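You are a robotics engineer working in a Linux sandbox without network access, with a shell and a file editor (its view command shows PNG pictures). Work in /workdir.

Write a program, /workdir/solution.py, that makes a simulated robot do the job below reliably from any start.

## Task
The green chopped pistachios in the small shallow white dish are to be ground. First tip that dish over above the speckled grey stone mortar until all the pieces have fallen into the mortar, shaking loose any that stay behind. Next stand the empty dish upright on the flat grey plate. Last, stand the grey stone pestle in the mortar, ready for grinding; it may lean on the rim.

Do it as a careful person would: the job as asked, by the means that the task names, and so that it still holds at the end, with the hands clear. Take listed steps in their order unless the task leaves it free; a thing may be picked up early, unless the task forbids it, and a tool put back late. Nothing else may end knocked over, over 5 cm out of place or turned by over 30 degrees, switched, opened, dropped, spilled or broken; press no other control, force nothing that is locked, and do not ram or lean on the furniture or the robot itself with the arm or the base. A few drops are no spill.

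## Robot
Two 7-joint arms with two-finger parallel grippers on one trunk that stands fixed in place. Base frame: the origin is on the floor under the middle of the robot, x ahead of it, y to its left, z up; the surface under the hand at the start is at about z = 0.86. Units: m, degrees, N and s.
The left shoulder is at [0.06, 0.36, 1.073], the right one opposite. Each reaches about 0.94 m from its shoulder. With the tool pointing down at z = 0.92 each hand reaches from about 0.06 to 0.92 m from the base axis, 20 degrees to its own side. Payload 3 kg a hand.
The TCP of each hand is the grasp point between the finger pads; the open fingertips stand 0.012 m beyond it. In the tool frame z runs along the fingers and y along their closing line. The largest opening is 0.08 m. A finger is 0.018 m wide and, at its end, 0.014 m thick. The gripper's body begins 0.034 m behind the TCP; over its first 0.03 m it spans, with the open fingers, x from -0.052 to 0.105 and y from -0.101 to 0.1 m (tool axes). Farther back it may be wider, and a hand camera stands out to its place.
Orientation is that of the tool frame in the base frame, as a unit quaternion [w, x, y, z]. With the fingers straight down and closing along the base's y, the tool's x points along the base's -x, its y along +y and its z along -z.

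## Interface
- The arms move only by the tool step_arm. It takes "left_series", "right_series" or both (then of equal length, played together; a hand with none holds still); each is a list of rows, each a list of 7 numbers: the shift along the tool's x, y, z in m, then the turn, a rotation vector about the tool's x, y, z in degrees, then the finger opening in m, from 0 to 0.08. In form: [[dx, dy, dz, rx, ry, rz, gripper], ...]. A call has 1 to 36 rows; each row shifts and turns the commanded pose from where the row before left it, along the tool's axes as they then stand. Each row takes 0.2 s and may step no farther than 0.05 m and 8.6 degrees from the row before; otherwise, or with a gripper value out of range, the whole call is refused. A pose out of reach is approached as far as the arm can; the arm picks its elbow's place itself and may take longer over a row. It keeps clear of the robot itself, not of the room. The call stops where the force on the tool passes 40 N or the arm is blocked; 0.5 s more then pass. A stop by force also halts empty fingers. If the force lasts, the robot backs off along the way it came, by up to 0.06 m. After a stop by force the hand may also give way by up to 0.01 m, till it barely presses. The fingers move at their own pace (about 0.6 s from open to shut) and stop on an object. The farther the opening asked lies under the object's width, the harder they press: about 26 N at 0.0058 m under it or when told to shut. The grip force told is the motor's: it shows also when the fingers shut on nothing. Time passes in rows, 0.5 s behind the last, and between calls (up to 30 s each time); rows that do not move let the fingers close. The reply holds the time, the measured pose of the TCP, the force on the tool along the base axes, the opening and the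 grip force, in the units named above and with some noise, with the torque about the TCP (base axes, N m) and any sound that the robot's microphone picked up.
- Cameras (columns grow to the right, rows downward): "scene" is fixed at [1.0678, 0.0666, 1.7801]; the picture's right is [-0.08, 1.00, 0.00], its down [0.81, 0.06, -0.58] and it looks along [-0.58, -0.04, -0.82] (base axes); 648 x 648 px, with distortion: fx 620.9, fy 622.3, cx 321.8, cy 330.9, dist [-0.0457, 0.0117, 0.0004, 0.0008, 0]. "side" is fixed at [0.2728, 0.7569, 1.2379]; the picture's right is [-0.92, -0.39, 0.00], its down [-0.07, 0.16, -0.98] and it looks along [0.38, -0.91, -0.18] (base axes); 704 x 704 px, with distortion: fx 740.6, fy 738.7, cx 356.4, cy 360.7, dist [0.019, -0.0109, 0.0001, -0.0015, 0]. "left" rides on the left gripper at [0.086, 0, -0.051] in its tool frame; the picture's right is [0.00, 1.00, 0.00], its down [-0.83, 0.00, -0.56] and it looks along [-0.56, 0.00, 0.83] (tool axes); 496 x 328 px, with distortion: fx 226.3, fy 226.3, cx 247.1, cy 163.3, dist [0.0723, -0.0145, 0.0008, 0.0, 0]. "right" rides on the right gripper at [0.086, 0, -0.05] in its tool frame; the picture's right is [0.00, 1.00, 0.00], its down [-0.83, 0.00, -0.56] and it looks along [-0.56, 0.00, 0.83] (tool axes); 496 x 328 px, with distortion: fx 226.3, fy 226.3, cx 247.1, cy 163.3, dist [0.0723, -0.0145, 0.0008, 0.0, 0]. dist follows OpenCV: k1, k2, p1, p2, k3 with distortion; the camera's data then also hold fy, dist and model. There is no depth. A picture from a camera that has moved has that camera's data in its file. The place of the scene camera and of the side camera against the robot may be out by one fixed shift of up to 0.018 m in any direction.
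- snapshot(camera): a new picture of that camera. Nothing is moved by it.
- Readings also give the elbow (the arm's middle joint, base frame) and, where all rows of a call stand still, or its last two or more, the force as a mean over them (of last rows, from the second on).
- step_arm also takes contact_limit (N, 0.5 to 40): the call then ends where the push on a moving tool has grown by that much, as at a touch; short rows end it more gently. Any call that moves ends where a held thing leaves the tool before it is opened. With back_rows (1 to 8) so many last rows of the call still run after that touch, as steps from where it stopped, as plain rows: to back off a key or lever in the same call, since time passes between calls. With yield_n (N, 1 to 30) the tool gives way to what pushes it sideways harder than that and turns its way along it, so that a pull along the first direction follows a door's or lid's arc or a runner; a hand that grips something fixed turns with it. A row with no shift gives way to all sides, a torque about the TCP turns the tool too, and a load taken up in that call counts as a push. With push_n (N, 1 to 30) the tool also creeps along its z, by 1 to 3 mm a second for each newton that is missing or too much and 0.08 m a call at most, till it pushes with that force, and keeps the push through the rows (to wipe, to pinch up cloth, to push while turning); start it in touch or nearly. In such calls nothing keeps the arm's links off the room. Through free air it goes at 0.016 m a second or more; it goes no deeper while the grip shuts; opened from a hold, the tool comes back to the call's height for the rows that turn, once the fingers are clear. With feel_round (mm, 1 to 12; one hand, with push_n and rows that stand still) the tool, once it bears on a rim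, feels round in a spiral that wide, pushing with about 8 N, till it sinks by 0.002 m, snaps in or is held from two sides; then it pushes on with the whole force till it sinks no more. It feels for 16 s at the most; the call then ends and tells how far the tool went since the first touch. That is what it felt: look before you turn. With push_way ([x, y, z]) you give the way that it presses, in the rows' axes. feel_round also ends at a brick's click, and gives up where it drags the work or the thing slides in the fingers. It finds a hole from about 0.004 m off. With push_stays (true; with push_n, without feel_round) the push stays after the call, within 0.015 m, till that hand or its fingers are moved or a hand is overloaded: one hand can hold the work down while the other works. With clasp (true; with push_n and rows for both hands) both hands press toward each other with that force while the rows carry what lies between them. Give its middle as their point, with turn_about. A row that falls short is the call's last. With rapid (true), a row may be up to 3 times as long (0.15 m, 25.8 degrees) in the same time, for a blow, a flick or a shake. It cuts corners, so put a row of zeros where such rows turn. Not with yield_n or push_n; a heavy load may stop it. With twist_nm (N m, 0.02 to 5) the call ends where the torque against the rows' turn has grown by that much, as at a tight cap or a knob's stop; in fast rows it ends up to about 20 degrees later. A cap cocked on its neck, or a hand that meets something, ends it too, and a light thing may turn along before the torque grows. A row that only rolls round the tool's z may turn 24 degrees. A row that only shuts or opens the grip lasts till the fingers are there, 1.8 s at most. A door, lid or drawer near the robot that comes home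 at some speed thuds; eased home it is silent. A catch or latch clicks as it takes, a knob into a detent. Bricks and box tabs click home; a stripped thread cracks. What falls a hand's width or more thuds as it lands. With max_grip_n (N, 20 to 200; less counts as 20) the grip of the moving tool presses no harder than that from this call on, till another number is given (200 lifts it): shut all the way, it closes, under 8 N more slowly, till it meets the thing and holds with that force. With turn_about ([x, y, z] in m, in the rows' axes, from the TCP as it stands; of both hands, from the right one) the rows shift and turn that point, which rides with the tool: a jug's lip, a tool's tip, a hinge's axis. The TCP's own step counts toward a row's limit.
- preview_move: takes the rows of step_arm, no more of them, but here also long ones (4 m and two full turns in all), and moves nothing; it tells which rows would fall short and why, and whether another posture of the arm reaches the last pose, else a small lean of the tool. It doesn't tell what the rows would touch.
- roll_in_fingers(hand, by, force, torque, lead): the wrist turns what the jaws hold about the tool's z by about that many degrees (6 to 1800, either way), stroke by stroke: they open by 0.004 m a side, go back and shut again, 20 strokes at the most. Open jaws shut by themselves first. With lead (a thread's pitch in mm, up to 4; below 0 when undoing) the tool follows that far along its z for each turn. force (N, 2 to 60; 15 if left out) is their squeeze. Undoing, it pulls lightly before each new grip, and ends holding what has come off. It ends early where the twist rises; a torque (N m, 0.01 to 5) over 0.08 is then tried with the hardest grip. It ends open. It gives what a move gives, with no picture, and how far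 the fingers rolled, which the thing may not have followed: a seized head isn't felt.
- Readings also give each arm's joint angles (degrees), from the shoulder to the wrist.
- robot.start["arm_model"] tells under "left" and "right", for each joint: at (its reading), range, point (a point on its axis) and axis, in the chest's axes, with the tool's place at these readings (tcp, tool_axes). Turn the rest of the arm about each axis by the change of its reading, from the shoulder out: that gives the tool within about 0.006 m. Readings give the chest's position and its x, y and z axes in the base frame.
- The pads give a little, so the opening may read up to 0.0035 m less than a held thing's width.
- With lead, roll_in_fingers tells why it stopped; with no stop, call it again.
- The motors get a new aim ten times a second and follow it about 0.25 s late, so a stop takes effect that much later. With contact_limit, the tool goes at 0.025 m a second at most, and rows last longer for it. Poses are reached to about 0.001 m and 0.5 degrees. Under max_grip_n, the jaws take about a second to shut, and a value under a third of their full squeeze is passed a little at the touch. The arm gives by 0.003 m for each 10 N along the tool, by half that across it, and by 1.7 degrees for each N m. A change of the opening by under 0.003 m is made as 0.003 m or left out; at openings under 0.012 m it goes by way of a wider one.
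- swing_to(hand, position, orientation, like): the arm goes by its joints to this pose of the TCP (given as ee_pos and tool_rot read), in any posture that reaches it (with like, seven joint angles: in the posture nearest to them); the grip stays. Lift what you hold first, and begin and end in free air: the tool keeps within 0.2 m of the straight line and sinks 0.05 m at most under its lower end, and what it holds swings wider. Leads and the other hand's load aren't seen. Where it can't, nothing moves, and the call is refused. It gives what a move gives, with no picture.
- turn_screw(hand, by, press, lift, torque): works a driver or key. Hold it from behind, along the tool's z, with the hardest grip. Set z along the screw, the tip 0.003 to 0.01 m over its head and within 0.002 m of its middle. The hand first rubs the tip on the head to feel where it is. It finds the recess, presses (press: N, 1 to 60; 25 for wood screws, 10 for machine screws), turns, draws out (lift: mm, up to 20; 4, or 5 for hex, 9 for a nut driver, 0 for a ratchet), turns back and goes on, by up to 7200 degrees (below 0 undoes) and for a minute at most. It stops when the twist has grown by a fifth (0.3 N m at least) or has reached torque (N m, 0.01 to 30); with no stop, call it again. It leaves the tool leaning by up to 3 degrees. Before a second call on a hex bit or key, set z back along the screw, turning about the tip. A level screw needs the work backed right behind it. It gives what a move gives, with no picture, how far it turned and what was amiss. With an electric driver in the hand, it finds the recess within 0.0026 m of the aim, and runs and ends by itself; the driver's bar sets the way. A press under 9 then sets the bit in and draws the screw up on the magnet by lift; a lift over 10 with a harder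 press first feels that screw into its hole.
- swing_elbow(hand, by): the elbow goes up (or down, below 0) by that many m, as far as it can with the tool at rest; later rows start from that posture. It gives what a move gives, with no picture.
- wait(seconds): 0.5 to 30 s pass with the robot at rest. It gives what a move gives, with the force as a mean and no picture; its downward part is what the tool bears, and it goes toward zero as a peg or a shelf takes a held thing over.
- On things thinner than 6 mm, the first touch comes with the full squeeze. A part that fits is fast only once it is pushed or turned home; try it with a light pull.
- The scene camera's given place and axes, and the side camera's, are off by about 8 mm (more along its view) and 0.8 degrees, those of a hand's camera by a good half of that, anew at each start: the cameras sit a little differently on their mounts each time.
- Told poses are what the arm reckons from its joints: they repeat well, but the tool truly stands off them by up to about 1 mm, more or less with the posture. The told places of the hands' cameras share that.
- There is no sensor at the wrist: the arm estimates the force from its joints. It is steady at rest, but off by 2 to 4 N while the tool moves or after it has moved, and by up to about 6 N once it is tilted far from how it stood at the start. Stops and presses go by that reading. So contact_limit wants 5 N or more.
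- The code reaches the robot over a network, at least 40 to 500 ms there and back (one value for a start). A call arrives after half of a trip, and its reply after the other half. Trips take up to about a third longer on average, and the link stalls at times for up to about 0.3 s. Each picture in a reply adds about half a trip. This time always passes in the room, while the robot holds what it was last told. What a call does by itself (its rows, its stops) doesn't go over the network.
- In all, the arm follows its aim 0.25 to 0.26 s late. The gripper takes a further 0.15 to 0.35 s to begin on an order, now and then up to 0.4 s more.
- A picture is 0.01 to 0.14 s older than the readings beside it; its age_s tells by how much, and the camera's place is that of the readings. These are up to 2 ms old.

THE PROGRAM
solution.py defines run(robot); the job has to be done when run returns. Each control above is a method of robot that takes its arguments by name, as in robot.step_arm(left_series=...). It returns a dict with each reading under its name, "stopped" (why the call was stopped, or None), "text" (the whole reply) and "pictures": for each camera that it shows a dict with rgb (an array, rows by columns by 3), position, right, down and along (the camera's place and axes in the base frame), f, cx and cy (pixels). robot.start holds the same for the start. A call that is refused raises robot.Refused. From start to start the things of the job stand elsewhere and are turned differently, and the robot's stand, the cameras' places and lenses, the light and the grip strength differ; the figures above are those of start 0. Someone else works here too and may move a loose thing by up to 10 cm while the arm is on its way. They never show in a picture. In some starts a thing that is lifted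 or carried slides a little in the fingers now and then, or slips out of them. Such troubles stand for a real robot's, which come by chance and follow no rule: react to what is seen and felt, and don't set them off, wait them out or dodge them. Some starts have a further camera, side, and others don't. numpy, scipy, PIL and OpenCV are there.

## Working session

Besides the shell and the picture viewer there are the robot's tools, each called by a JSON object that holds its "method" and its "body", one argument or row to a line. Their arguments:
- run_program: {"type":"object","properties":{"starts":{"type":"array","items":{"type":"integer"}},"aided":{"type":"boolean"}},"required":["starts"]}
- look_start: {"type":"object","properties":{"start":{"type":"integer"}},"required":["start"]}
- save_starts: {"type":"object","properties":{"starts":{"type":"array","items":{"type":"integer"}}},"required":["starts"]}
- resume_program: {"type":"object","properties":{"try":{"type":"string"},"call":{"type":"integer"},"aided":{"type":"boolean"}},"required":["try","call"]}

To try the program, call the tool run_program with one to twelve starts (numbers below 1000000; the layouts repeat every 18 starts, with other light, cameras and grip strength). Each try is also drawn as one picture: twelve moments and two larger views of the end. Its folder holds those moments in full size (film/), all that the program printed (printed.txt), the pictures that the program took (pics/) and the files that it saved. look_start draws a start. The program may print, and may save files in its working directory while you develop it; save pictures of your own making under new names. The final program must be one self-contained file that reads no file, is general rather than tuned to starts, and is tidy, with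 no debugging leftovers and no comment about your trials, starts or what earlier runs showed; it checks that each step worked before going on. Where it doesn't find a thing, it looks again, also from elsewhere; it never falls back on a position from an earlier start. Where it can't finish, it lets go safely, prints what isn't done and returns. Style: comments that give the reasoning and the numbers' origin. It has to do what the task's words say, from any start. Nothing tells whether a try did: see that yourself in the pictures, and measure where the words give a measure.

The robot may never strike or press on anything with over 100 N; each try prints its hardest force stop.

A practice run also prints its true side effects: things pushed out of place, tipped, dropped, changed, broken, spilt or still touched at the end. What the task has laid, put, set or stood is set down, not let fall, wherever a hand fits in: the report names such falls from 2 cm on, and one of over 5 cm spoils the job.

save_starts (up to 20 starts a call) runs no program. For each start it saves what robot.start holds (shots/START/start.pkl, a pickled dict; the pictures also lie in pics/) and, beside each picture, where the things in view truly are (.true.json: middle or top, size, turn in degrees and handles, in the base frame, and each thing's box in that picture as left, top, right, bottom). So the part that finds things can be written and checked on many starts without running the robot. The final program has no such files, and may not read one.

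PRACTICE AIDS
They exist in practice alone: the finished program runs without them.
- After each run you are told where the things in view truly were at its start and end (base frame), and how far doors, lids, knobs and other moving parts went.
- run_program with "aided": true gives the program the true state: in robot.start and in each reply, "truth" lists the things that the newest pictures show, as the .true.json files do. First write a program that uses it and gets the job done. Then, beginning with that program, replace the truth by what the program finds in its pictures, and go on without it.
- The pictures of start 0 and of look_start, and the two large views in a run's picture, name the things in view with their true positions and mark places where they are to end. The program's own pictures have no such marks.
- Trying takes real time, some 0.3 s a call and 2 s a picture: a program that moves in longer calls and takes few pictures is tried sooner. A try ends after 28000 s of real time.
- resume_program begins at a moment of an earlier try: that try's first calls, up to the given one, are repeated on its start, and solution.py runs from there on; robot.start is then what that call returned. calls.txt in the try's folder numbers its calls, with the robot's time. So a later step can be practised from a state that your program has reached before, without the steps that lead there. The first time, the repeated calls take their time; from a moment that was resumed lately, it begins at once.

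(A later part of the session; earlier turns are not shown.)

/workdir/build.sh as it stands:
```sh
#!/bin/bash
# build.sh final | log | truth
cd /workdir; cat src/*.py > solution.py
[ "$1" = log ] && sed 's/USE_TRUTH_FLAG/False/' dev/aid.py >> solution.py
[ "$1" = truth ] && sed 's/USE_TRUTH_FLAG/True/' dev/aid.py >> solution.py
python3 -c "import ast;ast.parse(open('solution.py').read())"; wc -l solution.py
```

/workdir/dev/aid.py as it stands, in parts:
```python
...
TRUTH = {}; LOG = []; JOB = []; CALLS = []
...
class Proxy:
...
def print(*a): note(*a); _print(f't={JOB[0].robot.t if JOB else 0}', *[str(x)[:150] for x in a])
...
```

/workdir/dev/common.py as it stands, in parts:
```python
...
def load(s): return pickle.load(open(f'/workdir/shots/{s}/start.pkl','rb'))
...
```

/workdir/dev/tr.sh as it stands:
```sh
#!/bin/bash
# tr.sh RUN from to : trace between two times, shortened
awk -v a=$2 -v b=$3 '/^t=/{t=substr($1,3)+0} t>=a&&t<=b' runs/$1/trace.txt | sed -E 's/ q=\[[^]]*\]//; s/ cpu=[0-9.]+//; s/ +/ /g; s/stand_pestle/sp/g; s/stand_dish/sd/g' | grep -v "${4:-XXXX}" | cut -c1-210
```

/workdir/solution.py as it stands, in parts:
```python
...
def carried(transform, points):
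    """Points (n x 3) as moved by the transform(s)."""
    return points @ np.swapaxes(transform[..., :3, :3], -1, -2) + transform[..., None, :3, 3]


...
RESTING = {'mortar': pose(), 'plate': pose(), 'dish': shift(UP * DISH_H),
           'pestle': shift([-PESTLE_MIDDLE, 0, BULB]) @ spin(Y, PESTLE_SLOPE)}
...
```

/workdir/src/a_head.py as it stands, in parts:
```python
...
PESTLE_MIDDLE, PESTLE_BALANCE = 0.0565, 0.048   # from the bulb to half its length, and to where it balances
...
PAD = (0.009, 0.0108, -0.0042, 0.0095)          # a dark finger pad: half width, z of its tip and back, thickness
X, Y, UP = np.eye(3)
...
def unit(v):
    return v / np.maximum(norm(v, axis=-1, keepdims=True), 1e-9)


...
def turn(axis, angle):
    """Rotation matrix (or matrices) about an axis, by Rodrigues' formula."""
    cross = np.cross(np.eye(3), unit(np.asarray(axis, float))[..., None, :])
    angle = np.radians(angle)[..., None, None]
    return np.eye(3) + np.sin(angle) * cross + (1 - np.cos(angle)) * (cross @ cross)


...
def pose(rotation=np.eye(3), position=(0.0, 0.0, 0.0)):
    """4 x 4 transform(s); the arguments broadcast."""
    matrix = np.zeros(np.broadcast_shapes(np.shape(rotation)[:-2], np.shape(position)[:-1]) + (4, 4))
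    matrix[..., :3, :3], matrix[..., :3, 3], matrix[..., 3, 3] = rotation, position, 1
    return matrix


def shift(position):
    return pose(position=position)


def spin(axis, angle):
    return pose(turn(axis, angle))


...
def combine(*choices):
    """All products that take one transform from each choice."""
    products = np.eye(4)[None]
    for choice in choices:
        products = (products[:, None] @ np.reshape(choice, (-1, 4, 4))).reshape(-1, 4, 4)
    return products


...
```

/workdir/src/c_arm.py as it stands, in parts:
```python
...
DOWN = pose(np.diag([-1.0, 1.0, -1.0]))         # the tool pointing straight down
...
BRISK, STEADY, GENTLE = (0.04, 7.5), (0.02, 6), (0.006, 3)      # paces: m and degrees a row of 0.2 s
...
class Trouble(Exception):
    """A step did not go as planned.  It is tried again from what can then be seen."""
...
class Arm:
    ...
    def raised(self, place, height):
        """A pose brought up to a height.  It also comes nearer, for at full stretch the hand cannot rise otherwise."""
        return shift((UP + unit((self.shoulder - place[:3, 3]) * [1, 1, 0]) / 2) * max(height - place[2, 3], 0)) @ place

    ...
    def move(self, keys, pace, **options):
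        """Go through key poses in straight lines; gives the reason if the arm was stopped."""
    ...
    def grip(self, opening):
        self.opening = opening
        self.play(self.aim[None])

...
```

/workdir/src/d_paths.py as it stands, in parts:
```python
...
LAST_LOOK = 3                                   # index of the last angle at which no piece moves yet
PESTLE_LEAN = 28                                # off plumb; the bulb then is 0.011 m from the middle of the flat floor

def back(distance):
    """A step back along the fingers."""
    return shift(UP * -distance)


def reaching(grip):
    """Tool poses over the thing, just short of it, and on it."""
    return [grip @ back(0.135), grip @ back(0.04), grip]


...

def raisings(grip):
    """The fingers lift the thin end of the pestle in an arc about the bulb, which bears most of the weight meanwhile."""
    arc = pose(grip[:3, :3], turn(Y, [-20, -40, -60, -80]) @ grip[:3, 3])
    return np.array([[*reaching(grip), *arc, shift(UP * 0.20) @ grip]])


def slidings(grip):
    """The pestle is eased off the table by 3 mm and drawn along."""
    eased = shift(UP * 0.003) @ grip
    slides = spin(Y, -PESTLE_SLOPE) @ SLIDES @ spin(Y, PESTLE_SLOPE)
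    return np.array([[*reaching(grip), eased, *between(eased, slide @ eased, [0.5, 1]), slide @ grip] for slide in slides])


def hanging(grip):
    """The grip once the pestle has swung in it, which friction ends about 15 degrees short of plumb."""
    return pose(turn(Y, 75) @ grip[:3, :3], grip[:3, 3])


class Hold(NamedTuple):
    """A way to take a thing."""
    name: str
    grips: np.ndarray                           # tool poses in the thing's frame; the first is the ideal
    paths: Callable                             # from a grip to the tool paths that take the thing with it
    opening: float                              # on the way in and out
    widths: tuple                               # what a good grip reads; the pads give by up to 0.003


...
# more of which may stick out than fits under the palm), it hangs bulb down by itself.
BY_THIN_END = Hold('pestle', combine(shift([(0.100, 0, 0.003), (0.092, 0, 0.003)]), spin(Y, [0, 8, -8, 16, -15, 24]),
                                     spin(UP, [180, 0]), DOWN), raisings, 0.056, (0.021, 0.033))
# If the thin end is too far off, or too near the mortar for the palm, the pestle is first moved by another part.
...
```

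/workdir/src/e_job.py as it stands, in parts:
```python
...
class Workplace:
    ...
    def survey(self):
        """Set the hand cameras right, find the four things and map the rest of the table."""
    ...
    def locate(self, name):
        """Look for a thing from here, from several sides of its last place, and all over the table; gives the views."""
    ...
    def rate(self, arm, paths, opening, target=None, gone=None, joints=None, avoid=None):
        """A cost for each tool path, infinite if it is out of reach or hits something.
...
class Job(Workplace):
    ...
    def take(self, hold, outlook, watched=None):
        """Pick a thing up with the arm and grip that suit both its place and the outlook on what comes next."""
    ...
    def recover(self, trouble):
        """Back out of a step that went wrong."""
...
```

```bash
cd /workdir && for s in 0 3 10 11 16; do echo == $s; dev/tr.sh 015_start$s 0 400 'find mortar\|find plate\|find dish' | grep 'sp \|sp<\|pestle' | grep -v 'stand_by\|grip<release\|release<\|swing' | sed -E 's/stopped in.*\): //; s/; the commanded.*//' | awk '/grip<take.*w=0.02|take<sp n=(24|7) .*held|held pestle|lower<|^t=[0-9.]+ . sp |Trying/' | cut -c1-170; done; cat dev/exp.sh; cat dev/e6.py
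```

```text
== 0
Trying again: the pestle is no longer where it was.
t=112.7 l grip<take<sp n=1 p=[0.783, 0.2661, 0.8779] w=0.0267 F=[1.2, 1.5, 0.0] 
t=118.4 l take<sp n=24 p=[0.73, 0.3201, 0.9688] w=0.0267 F=[1.0, 0.9, -3.5] held err=[ 6.7 -3.5 4. ] tilt=112 
t=120.7 l take<sp n=7 p=[0.7893, 0.2603, 1.078] w=0.0267 F=[2.2, 0.6, -3.8] held err=[ 3.9 -1.3 5.2] tilt=110 
 held pestle #23 q=1.00 err=[ 1.3 1.3 -0. ] moved=[ 2.7 -0. 6.5]
 held pestle #24 q=1.00 err=[1.5 1.5 0. ] moved=[-19.5 -0. 10.7]
t=130.5 l sp n=5 p=[0.566, 0.0639, 1.0959] w=0.0267 F=[1.2, 2.5, -2.2] held err=[ 1.2 1.7 -0.2] tilt=110 
t=134.1 l sp n=12 p=[0.5737, 0.0557, 1.0293] w=0.0267 F=[0.5, 0.4, -4.2] held err=[0.9 1.5 0.2] tilt=110 
t=138.1 l lower<sp n=8 p=[0.5741, 0.0561, 0.9948] w=0.0267 F=[0.1, 1.2, -2.0] held err=[ 1.4 1.8 -0.3] tilt=110 the force on the tool changed by as much as was asked; the
t=139.9 l sp n=4 p=[0.5819, 0.0466, 0.9905] w=0.0267 F=[-0.2, 1.4, -3.5] held err=[0.3 2.3 6.7] tilt=113 the force on the tool changed by as much as was asked; the c 
== 3
Trying again: the pestle is no longer where it was.
t=128.8 r grip<take<sp n=1 p=[0.5054, 0.1374, 0.877] w=0.0267 F=[1.0, -0.7, 0.8] 
t=130.6 r take<sp n=24 p=[0.5068, 0.1431, 0.9101] w=0.0 F=[0.7, 1.0, 0.1] held err=[ -5.4 -18.2 0.4] tilt=144 the held thing left the tool
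t=145.1 r grip<take<sp n=1 p=[0.5041, 0.135, 0.877] w=0.0267 F=[-1.2, 2.7, 1.7] 
t=150.1 r take<sp n=24 p=[0.522, 0.1988, 0.9638] w=0.0 F=[0.2, 1.6, 0.5] held err=[11. 46.3 54. ] tilt=144 the held thing left the tool
t=168.3 r grip<take<sp n=1 p=[0.5013, 0.127, 0.877] w=0.0267 F=[0.3, 0.2, 0.4] 
t=173.7 r take<sp n=24 p=[0.5261, 0.1977, 0.969] w=0.0267 F=[-0.2, -0.8, -0.7] held err=[-1.4 0.1 6.2] tilt=117 
t=175.7 r take<sp n=7 p=[0.4988, 0.1184, 1.0765] w=0.0267 F=[0.7, 0.7, -4.0] held err=[-0.7 1.7 7.7] tilt=115 
 held pestle #38 q=1.00 err=[-1.2 0.4 0. ] moved=[ 9.7 -0. 9.2]
 held pestle #39 q=1.00 err=[-1.5 0.8 -0. ] moved=[ 9.9 -0. 9.7]
t=186.9 r sp n=1 p=[0.7325, -0.0126, 1.099] w=0.0267 F=[0.9, 0.9, -4.2] held err=[-1.4 1.9 -0. ] tilt=114 
t=190.3 r sp n=12 p=[0.7271, -0.0214, 1.0319] w=0.0267 F=[0.4, -1.0, -3.3] held err=[-0.8 1.1 -0.1] tilt=114 
t=193.1 r lower<sp n=8 p=[0.7274, -0.0211, 0.9964] w=0.0267 F=[0.5, 0.3, -0.8] held err=[-1.4 1.4 -0.6] tilt=114 the force on the tool changed by as much as was asked; th
t=195.2 r sp n=7 p=[0.7124, -0.0456, 0.9878] w=0.0267 F=[4.0, 4.0, -0.6] held err=[-1.5 -0.7 4.9] tilt=128 
== 10
t=103.1 r grip<take<sp n=1 p=[0.7451, -0.0515, 0.8796] w=0.0266 F=[-0.3, -1.6, 1.7] 
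t=105.7 r take<sp n=24 p=[0.7385, -0.0341, 0.9349] w=0.0 F=[-2.6, 0.1, 0.4] held err=[ 6. -8.7 21.1] tilt=0 the held thing left the tool
t=119.1 r grip<take<sp n=1 p=[0.7417, -0.052, 0.8805] w=0.027 F=[0.0, -0.4, 1.5] 
t=124.4 r take<sp n=24 p=[0.718, 0.02, 0.9719] w=0.027 F=[-0.4, -1.2, -3.0] held err=[ 4.6 -13.6 4.1] tilt=53 
t=126.4 r take<sp n=7 p=[0.7443, -0.0592, 1.0804] w=0.027 F=[-0.6, 0.0, -3.0] held err=[ 4.9 -13.8 3.6] tilt=54 
 held pestle #29 q=1.00 err=[ 0.4 0.1 -0. ] moved=[28. -0. -1.3]
 held pestle #30 q=1.00 err=[-0.1 -0.1 0. ] moved=[25.9 0. 0.2]
t=130.9 r sp n=1 p=[0.5767, -0.0409, 1.0905] w=0.027 F=[0.9, -1.7, -2.0] held err=[ 0.7 -0.9 -0.7] tilt=57 
t=134.2 r sp n=12 p=[0.5832, -0.0503, 1.0226] w=0.027 F=[-0.6, -0.3, -3.1] held err=[ 0.2 -0.3 -0.6] tilt=57 
t=136.4 r lower<sp n=8 p=[0.5832, -0.0495, 0.9965] w=0.027 F=[1.5, 0.4, -2.8] held err=[ 1.2 -0.5 -0.7] tilt=55 the force on the tool changed by as much as was asked; the
t=137.2 r sp n=1 p=[0.5832, -0.05, 0.9968] w=0.027 F=[-2.7, 1.3, -1.8] held err=[ 1. -1.1 -4.3] tilt=55 
== 11
Trying again: the pestle is no longer where it was.
t=93.1 l grip<take<sp n=1 p=[0.7313, 0.2406, 0.8798] w=0.0268 F=[1.5, -0.8, 0.2] 
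t=97.9 l take<sp n=24 p=[0.6733, 0.2789, 0.9746] w=0.0169 F=[-0.1, -0.4, -1.7] held err=[-16.2 9.2 53.2] tilt=18 the held thing left the tool
Trying again: the pestle has slipped out.
t=114.0 l grip<take<sp n=1 p=[0.7166, 0.2498, 0.8797] w=0.0268 F=[-0.6, -1.9, -0.8] 
t=119.3 l take<sp n=24 p=[0.6498, 0.2962, 0.9798] w=0.0268 F=[-0.1, -0.8, -5.1] held err=[ 16.5 -12.2 -2.7] tilt=50 
t=121.3 l take<sp n=7 p=[0.7238, 0.2452, 1.0799] w=0.0268 F=[-0.4, -0.4, -3.7] held err=[ 15.3 -12. -2.5] tilt=50 
 held pestle #27 q=1.00 err=[-0.7 -1.1 -0. ] moved=[ 38.2 0. -10.6]
 held pestle #28 q=1.00 err=[-0.7 -1.1 0. ] moved=[34.6 0. -6.5]
t=127.2 l sp n=1 p=[0.7284, -0.0038, 1.0954] w=0.0268 F=[2.3, -0.8, -4.6] held err=[-0.8 -0.6 0.4] tilt=61 
t=130.4 l sp n=12 p=[0.7382, -0.0091, 1.0293] w=0.0268 F=[1.5, 0.0, -3.5] held err=[-1. -0.9 0.3] tilt=61 
t=132.7 l lower<sp n=8 p=[0.737, -0.0094, 1.0012] w=0.0268 F=[0.1, -1.9, -5.4] held err=[ 1.6 -2.1 -2.7] tilt=57 the force on the tool changed by as much as was asked; th
t=133.5 l sp n=1 p=[0.7385, -0.0089, 1.0014] w=0.0268 F=[0.2, -1.8, -5.6] held err=[ 2.1 -2.6 -4.4] tilt=57 
== 16
t=88.7 l grip<take<slide_pestle<sp n=1 p=[0.7212, 0.2246, 0.8814] w=0.0296 F=[-2.3, 1.7, -1.6] 
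Trying again: the pestle is no longer where it was.
t=128.8 l grip<take<sp n=1 p=[0.8169, 0.2506, 0.8807] w=0.027 F=[0.6, 1.1, -2.4] 
t=134.4 l take<sp n=24 p=[0.8405, 0.3283, 0.9794] w=0.027 F=[-0.4, -0.2, -3.3] held err=[ -3.6 -10. 8. ] tilt=60 
t=136.8 l take<sp n=7 p=[0.814, 0.2428, 1.0806] w=0.027 F=[-1.3, -0.4, -3.7] held err=[-3. -9.4 8.2] tilt=61 
 held pestle #27 q=1.00 err=[-0.1 0. -0. ] moved=[-14.4 -0. 7.1]
 held pestle #28 q=1.00 err=[-0.2 0.2 -0. ] moved=[-16. -0. 6.]
t=144.7 l sp n=1 p=[0.5789, 0.1295, 1.1023] w=0.027 F=[0.1, 0.7, -4.9] held err=[0.2 0.4 0.1] tilt=61 
t=148.1 l sp n=12 p=[0.5706, 0.1214, 1.0366] w=0.027 F=[-2.1, -0.1, -2.9] held err=[-0.1 0.3 0.4] tilt=61 
t=151.4 l lower<sp n=8 p=[0.5707, 0.1202, 1.0035] w=0.027 F=[-0.1, 0.4, -4.3] held err=[-2. -2. -1.7] tilt=57 the force on the tool changed by as much as was asked; the c
t=152.6 l sp n=2 p=[0.5647, 0.1167, 1.0007] w=0.027 F=[0.2, 3.5, -0.9] held err=[-2.1 -2.2 -0.1] tilt=52 
#!/bin/bash
# exp.sh file params
cd /workdir; ./build.sh truth >/dev/null; sed "s/PARAMS/$2/" dev/$1 >> solution.py

def run(robot):
    global print
    import builtins
    P=builtins.print; print=lambda *a,**k:None
    TRUTH.clear(); LOG.clear()
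    robot=Proxy(robot); job=Job(robot); job.survey(); arm=job.arms[0]
    def series(tag):
        first=True
        for az,z,op in PARAMS:
            d=shift(np.array(TRUTH['dish']['centre'])+UP*.0145)@spin(UP,az*1.)
            g=d@shift([-DISH_R,0,.0015])@spin(Y,-16)@spin(UP,-90)@DOWN
            deep=g@back(z-.891)
            if first: arm.go(g@back(.13),BRISK); first=False
            arm.grip(.018); arm.go(g@back(.03),STEADY); arm.go(g,GENTLE); w0=None
            if op<.018: arm.grip(0.); w0=arm.width; arm.grip(op)
            w1=arm.width; arm.go(deep,GENTLE); arm.grip(0.); t=TRUTH['dish']
            P(tag,az,z,op,'w',w0,w1,arm.width,'tilt',t['tilt'],'moved',np.round(1000*(np.array(t['centre'])+UP*.0145-d[:3,3])),'phase',round((az-t['yaw']+12.86)%25.714-12.86))
            if arm.width>.006: job.view(arm)
            arm.grip(.018); arm.move(g@back(.03),STEADY)
        arm.move(g@back(.13),STEADY)
    series('full')
    job.at['dish']=true_pose('dish'); job.at['spot']=shift(on_table(TRUTH['dish']['centre']))
    job.pour(); job.set_down('spot',settings())
    arm.go(arm.ways_to(arm.rest,1.05)[0],BRISK)
    series('empty')
```

```bash
cd /workdir && cat > dev/e7.py <<'E'

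def run(robot):
    global print
    import builtins
    P=builtins.print; print=lambda *a,**k:None
    TRUTH.clear(); LOG.clear(); CALLS.clear()
    robot=Proxy(robot); job=Job(robot); job.survey()
    def rel(arm):
        t=TRUTH['pestle']; c=(inv(arm.pose)@shift(t['centre']))[:3,3]; h=(inv(arm.pose)@shift(t['handles'][0]))[:3,3]; a=unit(h-c)
        s=-c@a; p=c+a*s
        return f"{robot.t:.0f}:({1000*(s+PESTLE_MIDDLE):.0f},{1000*p[0]:.0f},{1000*p[2]:.0f})"
    for k,z in enumerate(PARAMS):
        hold=Hold('pestle',combine(shift([(0.100,0,z)]),spin(Y,[0,8,-8,16]),spin(UP,[180,0]),DOWN),lambda g: np.array([[*reaching(g),g,g]]),.056,(.021,.033))
        try:
            job.locate('pestle'); job.take(hold,lambda a,g: job.rate(a,job.at['pestle']@raisings(g),.03,'pestle').min())
        except Trouble as e:
            P('take',e); job.recover(Trouble()); continue
        arm=job.holder; g=inv(job.at['pestle'])@arm.aim; path=job.at['pestle']@raisings(g)[0]; out=[rel(arm)]; t0=robot.t; lost=False
        for p in path[3:]:
            st=arm.move(p,GENTLE if p is not path[-1] and p[2,3]<1.0 else STEADY)
            if st or arm.width<.02: out.append(f'LOST at {robot.t-t0:.1f}s z={arm.pose[2,3]:.3f} {st and st[:18]}'); lost=True; break
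            out.append(rel(arm))
        if not lost:
            for j in range(3):
                st=arm.move([shift(UP*-.04)@path[-1],path[-1],shift(UP*-.04)@path[-1],path[-1]],(.01,3))
                if st or arm.width<.02: out.append(f'LOST IN AIR at {robot.t-t0:.1f}s'); lost=True; break
                out.append(rel(arm))
        P('z',z,' '.join(out))
        if not lost:
            arm.move(path[6],STEADY,contact_limit=14); arm.move(path[5:1:-1],GENTLE,contact_limit=14)
        job.holder=job.hold=None; arm.grip(.056); arm.move(arm.aim@back(.05),STEADY); arm.move(arm.raised(arm.aim,1.02),STEADY)
E
dev/exp.sh e7.py "[.003,-.0005]*3"; python3 -c "
import json;print(json.load(open('shots/6/pics/000_left.true.json'))['things'])" | tr '}' '\n' | grep -i pestle
```

```text
, {'name': 'pestle', 'centre': [0.876, 0.247, 0.879], 'size': [0.151, 0.039, 0.039], 'yaw': -159.0, 'tilt': 0, 'foot_top_z': [0.86, 0.899], 'handles': [[0.904, 0.257, 0.876]], 'box': [224, 154, 256, 204]
```

{"method": "run_program", "body": {
  "starts": [3,21,39,26],
  "aided": true
}}

```text
start 3: the program ran to its end; ended at 76 s after 51 calls; force stops 0; side effects: pestle on the floor; picture: runs/017_start3/film.png
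truly, at the start (base frame, m): dish of chopped pistachios middle [0.85, 0.273, 0.875], turned -162.0 degrees; mortar middle [0.74, 0.001, 0.905], turned -70.0 degrees; side plate middle [0.55, -0.383, 0.87], turned -101.0 degrees; pestle middle [0.555, 0.139, 0.879], turned 59.0 degrees
truly, at the end (base frame, m): dish of chopped pistachios middle [0.85, 0.273, 0.875], turned -162.0 degrees; mortar middle [0.74, 0.001, 0.905], turned -70.0 degrees; side plate middle [0.55, -0.383, 0.87], turned -101.0 degrees; pestle middle [0.401, 0.047, 0.019], turned -132.0 degrees; utensil drawer middle [0.663, -0.09, 0.742], slid to 0.0 (shut 0.0, open 0.34)
truly, parts that move: utensil drawer slides from 0 (shut) to 340 (open) mm: 0 at the start, 0 to 0 on the way, 0 at the end
z 0.003 15:(100,-0,6) 17:(102,2,9) 19:(104,6,10) 21:(107,8,8) 22:(109,10,6) 24:(108,11,8) 28:(112,13,2) LOST IN AIR at 16.9s
z -0.0005 44:(100,-0,2) 46:(101,1,5) 48:(101,4,8) 50:(104,7,6) 51:(105,10,6) 53:(107,12,3) 57:(107,12,3) 61:(107,12,3) 65:(110,12,2)
take there is no way for the hand to its next place
take there is no way for the hand to its next place
take there is no way for the hand to its next place
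take there is no way for the hand to its next place

start 21: the program ran to its end; ended at 181 s after 116 calls; force stops 0; side effects: none; picture: runs/017_start21/film.png
truly, at the start (base frame, m): dish of chopped pistachios middle [0.85, 0.273, 0.875], turned -161.0 degrees; mortar middle [0.74, 0.001, 0.905], turned -70.0 degrees; side plate middle [0.55, -0.383, 0.87], turned -101.0 degrees; pestle middle [0.555, 0.139, 0.879], turned 59.0 degrees
truly, at the end (base frame, m): dish of chopped pistachios middle [0.85, 0.273, 0.875], turned -161.0 degrees; mortar middle [0.74, 0.001, 0.905], turned -70.0 degrees; side plate middle [0.55, -0.383, 0.87], turned -101.0 degrees; pestle middle [0.491, 0.04, 0.879], turned 56.0 degrees; utensil drawer middle [0.663, -0.09, 0.742], slid to 0.0 (shut 0.0, open 0.34); ramekin of semolina middle [0.92, 0.06, 0.883], turned -90.0 degrees
truly, parts that move: utensil drawer slides from 0 (shut) to 340 (open) mm: 0 at the start, 0 to 0 on the way, 0 at the end
z 0.003 14:(99,-0,6) LOST at 1.8s z=0.915 stopped in row 6 (
z -0.0005 29:(100,-0,2) 31:(101,1,5) 32:(102,4,6) 34:(104,6,6) 36:(81,34,49) LOST at 7.6s z=0.982 stopped in row 1 (
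z 0.003 48:(100,-0,6) 50:(101,2,9) 52:(104,5,9) 54:(106,8,8) 55:(108,11,7) 57:(109,10,6) 61:(109,10,6) 65:(109,10,7) 68:(108,10,6)
z -0.0005 93:(100,-0,3) 95:(101,2,5) 97:(102,4,6) LOST at 5.2s z=0.966 stopped in row 6 (
z 0.003 111:(100,-0,5) 113:(102,2,9) 115:(104,5,9) 117:(106,8,8) 118:(108,10,6) 120:(112,13,2) 124:(111,12,2) 128:(112,13,2) 132:(112,12,2)
z -0.0005 151:(100,-0,2) 153:(100,-0,5) 154:(102,3,7) 156:(104,6,7) 158:(106,9,7) 160:(106,9,5) 164:(107,9,5) 167:(109,12,5) 171:(109,11,5)

start 39: the program ran to its end; ended at 321 s after 137 calls; force stops 0; side effects: none; picture: runs/017_start39/film.png
truly, at the start (base frame, m): dish of chopped pistachios middle [0.85, 0.273, 0.875], turned -162.0 degrees; mortar middle [0.74, 0.001, 0.905], turned -70.0 degrees; side plate middle [0.55, -0.383, 0.87], turned -101.0 degrees; pestle middle [0.555, 0.139, 0.879], turned 59.0 degrees; mortar top [0.74, 0.001, 0.884], turned -70.0 degrees
truly, at the end (base frame, m): dish of chopped pistachios middle [0.85, 0.273, 0.875], turned -162.0 degrees; mortar middle [0.74, 0.001, 0.905], turned -70.0 degrees; side plate middle [0.55, -0.383, 0.87], turned -101.0 degrees; pestle middle [0.531, 0.103, 0.879], turned 58.0 degrees; mortar top [0.74, 0.001, 0.884], turned -70.0 degrees; utensil drawer middle [0.663, -0.09, 0.742], slid to 0.0 (shut 0.0, open 0.34)
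truly, parts that move: utensil drawer slides from 0 (shut) to 340 (open) mm: 0 at the start, 0 to 0 on the way, 0 at the end
z 0.003 16:(100,-0,6) 18:(103,2,9) 20:(105,6,9) 22:(107,8,8) 24:(109,10,7) 26:(109,10,7) 30:(110,10,6) 34:(110,10,6) 39:(110,11,7)
z -0.0005 70:(101,-0,3) 72:(102,1,5) 74:(102,4,7) 76:(104,7,7) 78:(107,10,6) 80:(108,11,4) 84:(108,11,3) 89:(108,11,4) 93:(108,11,3)
z 0.003 117:(100,-0,6) 119:(102,2,10) 121:(105,6,10) 123:(108,9,8) 125:(109,10,7) 128:(110,10,6) 132:(110,10,7) 136:(110,10,6) 140:(110,10,6)
z -0.0005 172:(100,-0,2) 174:(100,1,6) 176:(102,4,7) 178:(102,7,7) 180:(105,10,5) 182:(105,10,5) 186:(105,10,5) 190:(105,10,5) 195:(105,9,4)
z 0.003 226:(100,-0,6) 228:(102,2,10) 230:(105,6,9) 232:(108,9,8) 234:(109,9,6) 236:(109,9,5) 241:(109,10,6) 245:(110,11,7) 249:(110,10,7)
z -0.0005 280:(100,-0,2) 282:(101,2,6) 285:(103,4,7) 287:(104,7,6) 289:(105,10,5) 291:(106,10,6) 295:(107,9,4) 299:(106,10,5) 303:(106,11,5)

start 26: the program ran to its end; ended at 250 s after 129 calls; force stops 0; side effects: none; picture: runs/017_start26/film.png
truly, at the start (base frame, m): dish of chopped pistachios middle [0.727, 0.062, 0.875], turned 16.0 degrees; mortar middle [0.565, -0.019, 0.905], turned 82.0 degrees; side plate middle [0.558, -0.267, 0.87], turned -122.0 degrees; pestle middle [0.583, 0.19, 0.879], turned -17.0 degrees; mortar top [0.565, -0.019, 0.884], turned 82.0 degrees
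truly, at the end (base frame, m): dish of chopped pistachios middle [0.727, 0.062, 0.875], turned 16.0 degrees; mortar middle [0.565, -0.019, 0.905], turned 82.0 degrees; side plate middle [0.558, -0.267, 0.87], turned -122.0 degrees; pestle middle [0.637, 0.255, 0.879], turned 4.0 degrees; mortar top [0.565, -0.019, 0.884], turned 82.0 degrees; ramekin of semolina middle [0.92, 0.06, 0.883], turned -90.0 degrees
truly, parts that move: utensil drawer slides from 0 (shut) to 340 (open) mm: 0 at the start, 0 to 0 on the way, 0 at the end
take the pestle is no longer where it was
z -0.0005 30:(100,-0,2) 32:(101,1,4) 33:(102,4,7) 35:(104,6,6) 37:(105,8,6) 39:(105,8,6) 43:(106,8,5) 46:(105,9,6) 50:(105,9,5)
z 0.003 76:(99,-0,6) 78:(100,2,10) 79:(104,6,9) 81:(106,8,8) 83:(107,10,9) 85:(107,9,7) 89:(107,9,7) 92:(107,9,7) 96:(107,9,7)
z -0.0005 122:(99,-0,2) 124:(99,1,6) 126:(100,4,7) 128:(102,7,6) 129:(103,8,5) 131:(103,8,5) 135:(104,8,6) 139:(104,8,5) 143:(104,8,5)
z 0.003 168:(101,-0,5) 169:(102,2,9) 171:(105,5,8) 173:(107,8,8) 175:(107,8,8) 177:(107,8,8) 180:(107,8,7) 184:(107,9,9) 188:(107,9,8)
z -0.0005 213:(99,-0,2) 215:(100,1,5) 217:(102,5,8) 218:(103,8,8) 220:(105,9,6) 222:(104,10,7) 226:(104,9,6) 230:(105,8,5) 234:(105,9,5)
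```

```bash
cd /workdir
sed -i 's/for k,z in enumerate(PARAMS):/for k,(s0,z) in enumerate(PARAMS):/; s/(0.100,0,z)/(s0,0,z)/; s/P(.z.,z,/P(s0,z,"w",w0,arm.width,/; s/t0=robot.t; lost=False/t0=robot.t; lost=False; w0=arm.width/; s/for j in range(3):/for j in range(1):/' dev/e7.py
sed -i 's/a=unit(h-c)$/a=unit(h-c); a=unit(turn(np.cross(a,inv(arm.pose)[:3,:3]@UP),3.3)@a) if ROLL0 else a/; s/^def run(robot):/ROLL0=True\ndef run(robot):/' dev/e7.py
dev/exp.sh e7.py "[(.106,0),(.110,0),(.114,0),(.118,0),(.090,0),(.080,0)]"
```

```text
(no output)
```

{"method": "run_program", "body": {
  "starts": [39,26],
  "aided": true
}}

```text
start 39: the program ran to its end; ended at 268 s after 124 calls; force stops 0; side effects: none; picture: runs/018_start39/film.png
truly, at the start (base frame, m): dish of chopped pistachios middle [0.85, 0.273, 0.875], turned -162.0 degrees; mortar middle [0.74, 0.001, 0.905], turned -70.0 degrees; side plate middle [0.55, -0.383, 0.87], turned -101.0 degrees; pestle middle [0.555, 0.139, 0.879], turned 59.0 degrees; mortar top [0.74, 0.001, 0.884], turned -70.0 degrees
truly, at the end (base frame, m): dish of chopped pistachios middle [0.85, 0.273, 0.875], turned -162.0 degrees; mortar middle [0.74, 0.001, 0.905], turned -70.0 degrees; side plate middle [0.55, -0.383, 0.87], turned -101.0 degrees; pestle middle [0.489, 0.035, 0.879], turned 56.0 degrees; mortar top [0.74, 0.001, 0.884], turned -70.0 degrees; utensil drawer middle [0.663, -0.09, 0.742], slid to 0.0 (shut 0.0, open 0.34)
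truly, parts that move: utensil drawer slides from 0 (shut) to 340 (open) mm: 0 at the start, 0 to 0 on the way, 0 at the end
0.106 0 w 0.0271 0.0271 16:(106,-0,1) 18:(108,1,3) 20:(109,4,5) 22:(111,6,5) 25:(112,8,4) 27:(113,10,4) 31:(113,9,3)
0.11 0 w 0.0271 0.0274 64:(111,-0,0) 66:(112,1,5) 68:(114,4,6) 70:(116,6,5) 73:(117,9,5) 75:(119,10,2) 79:(120,10,2)
0.114 0 w 0.0271 0.0274 104:(114,0,0) 106:(115,1,5) 108:(116,4,5) 110:(118,6,4) 113:(121,7,3) 115:(123,10,1) 119:(122,10,1)
0.118 0 w 0.0271 0.0274 144:(118,-0,-0) 146:(119,1,3) 148:(120,3,5) 150:(122,5,4) 153:(123,5,2) 155:(124,5,2) 159:(123,7,3)
0.09 0 w 0.0267 0.0267 191:(91,0,1) 193:(91,1,4) 195:(92,3,5) 197:(95,6,5) 199:(96,7,4) 202:(97,7,4) 206:(98,7,3)
0.08 0 w 0.0264 0.0264 237:(80,0,1) 239:(79,-0,1) 240:(81,-0,1) 242:(80,-0,1) 244:(79,-0,1) 247:(81,1,3) 251:(81,1,3)

start 26: the program ran to its end; ended at 213 s after 119 calls; force stops 0; side effects: none; picture: runs/018_start26/film.png
truly, at the start (base frame, m): dish of chopped pistachios middle [0.727, 0.062, 0.875], turned 16.0 degrees; mortar middle [0.565, -0.019, 0.905], turned 82.0 degrees; side plate middle [0.558, -0.267, 0.87], turned -122.0 degrees; pestle middle [0.583, 0.19, 0.879], turned -17.0 degrees; mortar top [0.565, -0.019, 0.884], turned 82.0 degrees
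truly, at the end (base frame, m): dish of chopped pistachios middle [0.727, 0.062, 0.875], turned 16.0 degrees; mortar middle [0.571, -0.04, 0.905], turned 88.0 degrees; side plate middle [0.558, -0.267, 0.87], turned -122.0 degrees; pestle middle [0.535, 0.121, 0.879], turned -86.0 degrees; mortar top [0.571, -0.04, 0.884], turned 88.0 degrees
truly, parts that move: utensil drawer slides from 0 (shut) to 340 (open) mm: 0 at the start, 0 to 0 on the way, 0 at the end
0.106 0 w 0.027 0.027 14:(108,-0,0) 16:(108,1,3) 18:(109,3,4) 20:(111,6,5) 22:(113,7,4) 24:(112,7,4) 27:(112,7,4)
take the pestle is no longer where it was
0.114 0 w 0.027 0.0273 68:(114,0,-0) 70:(115,1,3) 72:(116,4,6) 74:(118,5,4) 76:(120,8,4) 78:(121,7,3) 81:(120,8,3)
0.118 0 w 0.0273 0.0273 108:(119,0,-0) 110:(119,1,2) 112:(121,3,4) 114:(122,4,3) 116:(124,6,2) 118:(123,5,2) 122:(123,5,2)
0.09 0 w 0.0264 0.0267 148:(90,0,0) 150:(90,0,3) 152:(93,3,5) 153:(94,5,5) 155:(97,7,4) 157:(96,8,4) 161:(97,7,4)
0.08 0 w 0.0264 0.0264 186:(80,-0,-1) 187:(80,-0,-0) 189:(81,0,1) 190:(82,4,4) 192:(83,5,4) 194:(83,5,4) 198:(84,5,3)
```

```bash
cd /workdir
python3 - <<'E'
s=open('src/d_paths.py').read()
a=s.index('def raisings(grip):'); b=s.index('def slidings(grip):')
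s=s[:a]+'''def swung(grip, angle):
    """The grip once the pestle has swung in it.  The shaft flares toward its thin end, so the hinge is that edge of the pads."""
    hinge = X * (grip[0, 3] + PAD[0])
    return shift(hinge) @ spin(Y, angle) @ shift(-hinge) @ grip


def hanging(grip, rise=72):
    """The grip when the pestle has risen so far; hanging freely, friction stops it about 18 degrees short of plumb.

    Under upright fingers it would then hang along the very edge of the pads and be squeezed out at the least slip.
    So the hand turns with it at first, till it leans by HAND_LEAN and the shaft is left running across the pads.
    """
    return swung(grip, np.maximum(np.add(rise, np.degrees(np.arcsin(grip[0, 2])) - HAND_LEAN), 0))


def raisings(grip):
    """The fingers lift the thin end of the pestle in an arc about the bulb, which bears most of the weight meanwhile."""
    rise = np.array([15, 30, 45, 60, 75])
    arc = spin(Y, -rise) @ hanging(grip, rise)
    return np.array([[*reaching(grip), *arc, shift(UP * 0.10) @ arc[-1]]])


'''+s[b:]
a=s.index('def hanging(grip):\n'); b=s.index('class Hold(')
s=s[:a]+s[b:]
s=s.replace("PESTLE_LEAN = 28 ","HAND_LEAN = 30\nPESTLE_LEAN = 28 ")
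s=s.replace("""combine(shift([(0.100, 0, 0.003), (0.092, 0, 0.003)]), spin(Y, [0, 8, -8, 16, -15, 24]),
                                     spin(UP, [180, 0]), DOWN)""","""combine(shift([(0.100, 0, 0), (0.090, 0, 0)]), [back(-0.0001), spin(Y, 8) @ back(-0.0005), spin(Y, -8) @ back(-0.0005), spin(Y, 16) @ back(-0.001), spin(Y, 24) @ back(-0.0015)],
                                     spin(UP, [180, 0]), DOWN)""")
open('src/d_paths.py','w').write(s)
E
./build.sh truth; python3 - <<'E'
exec(open('/workdir/solution.py').read())
np.set_printoptions(precision=4,suppress=True)
for g in BY_THIN_END.grips[:10:2]:
    P=RESTING['pestle']@raisings(g)[0]
    tip=carried(P[2],np.array([(.009,0,.012),(-.009,0,.012)]))[:,2]
    print(g[:3,3],g[:3,2],g[:3,0],'tips',tip,'lean',np.round(np.degrees(np.arcsin(P[2:,0,2]))),P[-2,:3,3])
E
time python3 dev/fake.py q $(seq 0 17) 2>&1 | grep -v 'tilt\|is done'
```

```text
1409 solution.py
t=0 [0.1    0.     0.0001] [ 0.  0. -1.] [ 1. -0.  0.] tips [0.003  0.0038] lean [-2. 13. 28. 28. 28. 28. 28.] [-0.0319  0.      0.1194]
t=0 [0.1001 0.     0.0005] [-0.1392  0.     -0.9903] [ 0.9903 -0.     -0.1392] tips [0.0024 0.0056] lean [-10.   5.  20.  28.  28.  28.  28.] [-0.0315  0.      0.1187]
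t=0 [0.0999 0.     0.0005] [ 0.1392  0.     -0.9903] [ 0.9903 -0.      0.1392] tips [0.0047 0.003 ] lean [ 6. 21. 28. 28. 28. 28. 28.] [-0.0326  0.      0.1209]
t=0 [0.1003 0.     0.001 ] [-0.2756  0.     -0.9613] [ 0.9613 -0.     -0.2756] tips [0.002  0.0077] lean [-18.  -3.  12.  27.  28.  28.  28.] [-0.031   0.      0.1183]
t=0 [0.1006 0.     0.0014] [-0.4067  0.     -0.9135] [ 0.9135 -0.     -0.4067] tips [0.0019 0.0099] lean [-26. -11.   4.  19.  28.  28.  28.] [-0.0304  0.      0.1179]
t=98.8 == 0 cpu 2.6 sim 99 pics 32
t=93.2 == 1 cpu 2.1 sim 93 pics 32
t=96.3 == 2 cpu 2.3 sim 96 pics 32
t=104.8 == 3 cpu 2.5 sim 105 pics 32
t=110.2 == 4 cpu 6.1 sim 110 pics 36
t=127.0 == 5 cpu 5.9 sim 127 pics 36
t=113.8 == 6 cpu 6.0 sim 114 pics 36
t=132.7 == 7 cpu 9.8 sim 133 pics 40
t=105.9 == 8 cpu 2.6 sim 106 pics 32
t=102.2 == 9 cpu 2.5 sim 102 pics 32
t=132.9 == 10 cpu 9.8 sim 133 pics 40
t=115.2 == 11 cpu 6.2 sim 115 pics 36
t=120.2 == 12 cpu 5.4 sim 120 pics 36
t=97.2 == 13 cpu 2.5 sim 97 pics 32
t=104.9 == 14 cpu 3.0 sim 105 pics 32
t=116.3 == 15 cpu 2.5 sim 116 pics 32
t=120.8 == 16 cpu 6.5 sim 121 pics 36
t=98.1 == 17 cpu 2.3 sim 98 pics 32
real	1m20.875s
user	1m19.837s
sys	0m0.544s
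```

```bash
cd /workdir && cat > dev/e7.py <<'E'

def run(robot):
    global print, HAND_LEAN
    import builtins
    P=builtins.print; print=lambda *a,**k:None
    TRUTH.clear(); LOG.clear(); CALLS.clear()
    robot=Proxy(robot); job=Job(robot); job.survey()
    def rel(arm):
        t=TRUTH['pestle']; c=(inv(arm.pose)@shift(t['centre']))[:3,3]; h=(inv(arm.pose)@shift(t['handles'][0]))[:3,3]; a=unit(h-c)
        a=unit(turn(np.cross(a,inv(arm.pose)[:3,:3]@UP),3.3)@a)
        s=-c@a; p=c+a*s
        return f"({1000*(s+PESTLE_MIDDLE):.0f},{1000*p[0]:.0f},{1000*p[2]:.0f}|{np.degrees(np.arcsin((arm.pose[:3,:3]@a)[2])):.0f})"
    for k,HAND_LEAN in enumerate(PARAMS):
        hold=BY_THIN_END._replace(paths=lambda g: np.array([[*reaching(g),g,g]]))
        try:
            job.locate('pestle'); job.take(hold,lambda a,g: job.rate(a,job.at['pestle']@raisings(g),.03,'pestle').min())
        except Trouble as e:
            P('take',e); job.recover(Trouble()); continue
        arm=job.holder; g=inv(job.at['pestle'])@arm.aim; path=job.at['pestle']@raisings(g)[0]; out=[rel(arm)]; t0=robot.t; lost=False
        for p,pace in ((path[3:-1],GENTLE),(path[-1],STEADY)):
            st=arm.move(p,pace)
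            if st or arm.width<.02: out.append(f'LOST at {robot.t-t0:.1f}s z={arm.pose[2,3]:.3f} {st and st[:18]}'); lost=True; break
            out.append(rel(arm))
        if not lost:
            for j in range(3):
                st=arm.move([shift(UP*-.04)@path[-1],path[-1],shift(UP*-.04)@path[-1],path[-1]],(.01,3))
                if st or arm.width<.02: out.append(f'LOST IN AIR at {robot.t-t0:.1f}s'); lost=True; break
                out.append(rel(arm))
        P(HAND_LEAN,' '.join(out))
        if not lost:
            arm.move(path[-2],STEADY,contact_limit=14); arm.move(path[-3:1:-1],GENTLE,contact_limit=14)
        job.holder=job.hold=None; arm.grip(.056); arm.move(arm.aim@back(.05),STEADY); arm.move(arm.raised(arm.aim,1.02),STEADY)
E
dev/exp.sh e7.py "[30]*6"
```

```text
(no output)
```

{"method": "run_program", "body": {
  "starts": [3,21,0,1],
  "aided": true
}}

```text
start 3: the program ran to its end; ended at 207 s after 107 calls; force stops 0; side effects: none; picture: runs/019_start3/film.png
truly, at the start (base frame, m): dish of chopped pistachios middle [0.85, 0.273, 0.875], turned -162.0 degrees; mortar middle [0.74, 0.001, 0.905], turned -70.0 degrees; side plate middle [0.55, -0.383, 0.87], turned -101.0 degrees; pestle middle [0.555, 0.139, 0.879], turned 59.0 degrees
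truly, at the end (base frame, m): dish of chopped pistachios middle [0.85, 0.273, 0.875], turned -162.0 degrees; mortar middle [0.74, 0.001, 0.905], turned -70.0 degrees; side plate middle [0.55, -0.383, 0.87], turned -101.0 degrees; pestle middle [0.519, 0.068, 0.879], turned 58.0 degrees
30 (90,-0,0|-2) (92,2,4|58) LOST at 7.1s z=1.054 stopped in row 5 (
30 (90,-0,1|-2) (95,3,6|56) (94,3,5|58) (95,3,6|58) (95,3,6|58) LOST IN AIR at 16.8s
30 (90,-0,0|-2) (90,-0,2|27) (91,0,2|28) (90,0,2|29) (90,-0,2|27) (94,4,6|64)
30 (90,-0,1|-2) (95,3,6|58) (95,3,5|58) (95,3,6|58) (94,3,6|58) (94,3,6|59)
30 (89,-0,0|-2) (89,-0,2|21) (89,-0,1|21) (90,-0,1|22) LOST IN AIR at 12.6s
30 (90,-0,1|-2) (95,3,5|57) (94,3,6|56) (95,3,6|58) (95,3,6|58) (95,3,6|57)

start 21: the program ran to its end; ended at 94 s after 66 calls; force stops 0; side effects: none; picture: runs/019_start21/film.png
truly, at the start (base frame, m): dish of chopped pistachios middle [0.85, 0.273, 0.875], turned -161.0 degrees; mortar middle [0.74, 0.001, 0.905], turned -70.0 degrees; side plate middle [0.55, -0.383, 0.87], turned -101.0 degrees; pestle middle [0.555, 0.139, 0.879], turned 59.0 degrees
truly, at the end (base frame, m): dish of chopped pistachios middle [0.85, 0.273, 0.875], turned -161.0 degrees; mortar middle [0.74, 0.001, 0.905], turned -70.0 degrees; side plate middle [0.55, -0.383, 0.87], turned -101.0 degrees; pestle middle [0.548, 0.122, 0.879], turned 60.0 degrees; utensil drawer middle [0.663, -0.09, 0.742], slid to 0.0 (shut 0.0, open 0.34)
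truly, parts that move: utensil drawer slides from 0 (shut) to 340 (open) mm: 0 at the start, 0 to 0 on the way, 0 at the end
30 (100,-0,1|-2) LOST at 2.2s z=0.922 stopped in row 9 (
30 (90,-0,1|-2) LOST at 2.3s z=0.917 stopped in row 9 (
30 (90,-0,0|-2) LOST at 3.3s z=0.939 stopped in row 14 
30 (91,0,-0|-2) (92,-2,4|58) (92,-2,3|60) (93,-3,4|60) (93,-3,4|60) (92,-3,4|60)
take there is no way for the hand to its next place
take there is no way for the hand to its next place

start 0: the program ran to its end; ended at 204 s after 98 calls; force stops 0; side effects: none; picture: runs/019_start0/film.png
truly, at the start (base frame, m): dish of chopped pistachios middle [0.782, 0.055, 0.875], turned 9.0 degrees; mortar middle [0.546, 0.083, 0.905], turned 17.0 degrees; side plate middle [0.545, -0.225, 0.87], turned 159.0 degrees; pestle middle [0.776, 0.217, 0.879], turned 166.0 degrees; mortar top [0.546, 0.083, 0.884], turned 17.0 degrees
truly, at the end (base frame, m): dish of chopped pistachios middle [0.782, 0.055, 0.875], turned 9.0 degrees; mortar middle [0.546, 0.083, 0.905], turned 17.0 degrees; side plate middle [0.545, -0.225, 0.87], turned 159.0 degrees; pestle middle [0.725, 0.225, 0.879], turned 159.0 degrees; mortar top [0.546, 0.083, 0.884], turned 17.0 degrees; ramekin of semolina middle [0.92, 0.16, 0.883], turned -90.0 degrees; ramekin of gram flour middle [1.04, 0.17, 0.883], turned -90.0 degrees; pinch bowl middle [0.863, -0.061, 0.881], turned -90.0 degrees; utensil drawer middle [0.663, 0.01, 0.742], slid to 0.0 (shut 0.0, open 0.34); fluted ramekin middle [0.937, -0.03, 0.879], turned -90.0 degrees
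truly, parts that move: kitchen scale tare button slides from 0 (shut) to 2 (open) mm: -0 at the start, -0 to -0 on the way, -0 at the end; utensil drawer slides from 0 (shut) to 340 (open) mm: 0 at the start, 0 to 0 on the way, 0 at the end
30 (90,-0,0|-2) LOST at 3.6s z=0.942 stopped in row 15 
30 (91,-0,0|-2) (90,-0,1|17) (90,-0,1|17) (91,-0,0|19) (91,-0,1|17) (90,-0,1|19)
30 (90,0,-0|-2) (90,-0,1|25) (90,-0,1|23) (90,-0,1|25) (90,-0,2|23) (90,-0,1|27)
30 (90,-0,-0|-2) (98,8,17|54) LOST at 7.2s z=1.012 stopped in row 3 (
30 (90,-0,0|-2) (90,-0,1|19) (90,-0,0|21) (91,0,2|33) LOST IN AIR at 14.9s
30 (90,-0,1|-2) LOST at 6.2s z=0.974 stopped in row 25

start 1: the program ran to its end; ended at 199 s after 105 calls; force stops 0; side effects: none; picture: runs/019_start1/film.png
truly, at the start (base frame, m): dish of chopped pistachios middle [0.902, 0.285, 0.875], turned 21.0 degrees; mortar middle [0.542, 0.06, 0.905], turned -108.0 degrees; side plate middle [0.542, -0.156, 0.87], turned -80.0 degrees; pestle middle [0.706, 0.179, 0.879], turned -96.0 degrees; mortar top [0.542, 0.06, 0.884], turned -108.0 degrees
truly, at the end (base frame, m): dish of chopped pistachios middle [0.902, 0.285, 0.875], turned 21.0 degrees; mortar middle [0.542, 0.06, 0.905], turned -108.0 degrees; side plate middle [0.542, -0.156, 0.87], turned -80.0 degrees; pestle middle [0.725, 0.104, 0.879], turned -95.0 degrees; mortar top [0.542, 0.06, 0.884], turned -108.0 degrees; ramekin of semolina middle [0.92, 0.11, 0.883], turned -90.0 degrees; utensil drawer middle [0.663, -0.04, 0.742], slid to 0.0 (shut 0.0, open 0.34); pinch bowl middle [0.863, -0.111, 0.881], turned -90.0 degrees; fluted ramekin middle [0.937, -0.08, 0.879], turned -90.0 degrees; ramekin of gram flour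 middle [1.04, 0.12, 0.883], turned -90.0 degrees; kitchen scale tare button middle [1.084, 0.245, 0.879], slid to -0.0 (shut 0.0, open 0.002)
truly, parts that move: utensil drawer slides from 0 (shut) to 340 (open) mm: 0 at the start, 0 to 0 on the way, 0 at the end; kitchen scale tare button slides from 0 (shut) to 2 (open) mm: -0 at the start, -0 to -0 on the way, -0 at the end
30 (101,-0,0|-2) LOST at 2.1s z=0.914 stopped in row 8 (
take the pestle is no longer where it was
30 (100,-0,0|-3) (100,-0,2|25) (101,-0,2|25) (100,-0,2|25) (101,-0,1|26) (101,0,2|31)
30 (100,0,-1|-2) (100,-0,1|25) (100,0,0|31) (101,0,1|35) (101,1,2|42) (101,1,3|40)
30 (101,0,1|-2) (101,-0,1|26) (100,-0,2|25) (101,-0,1|26) (101,0,3|29) (101,0,3|29)
30 (100,0,1|-2) (100,-0,2|25) (100,-0,2|26) (99,-0,2|25) (100,-0,1|27) (99,-0,2|25)
```

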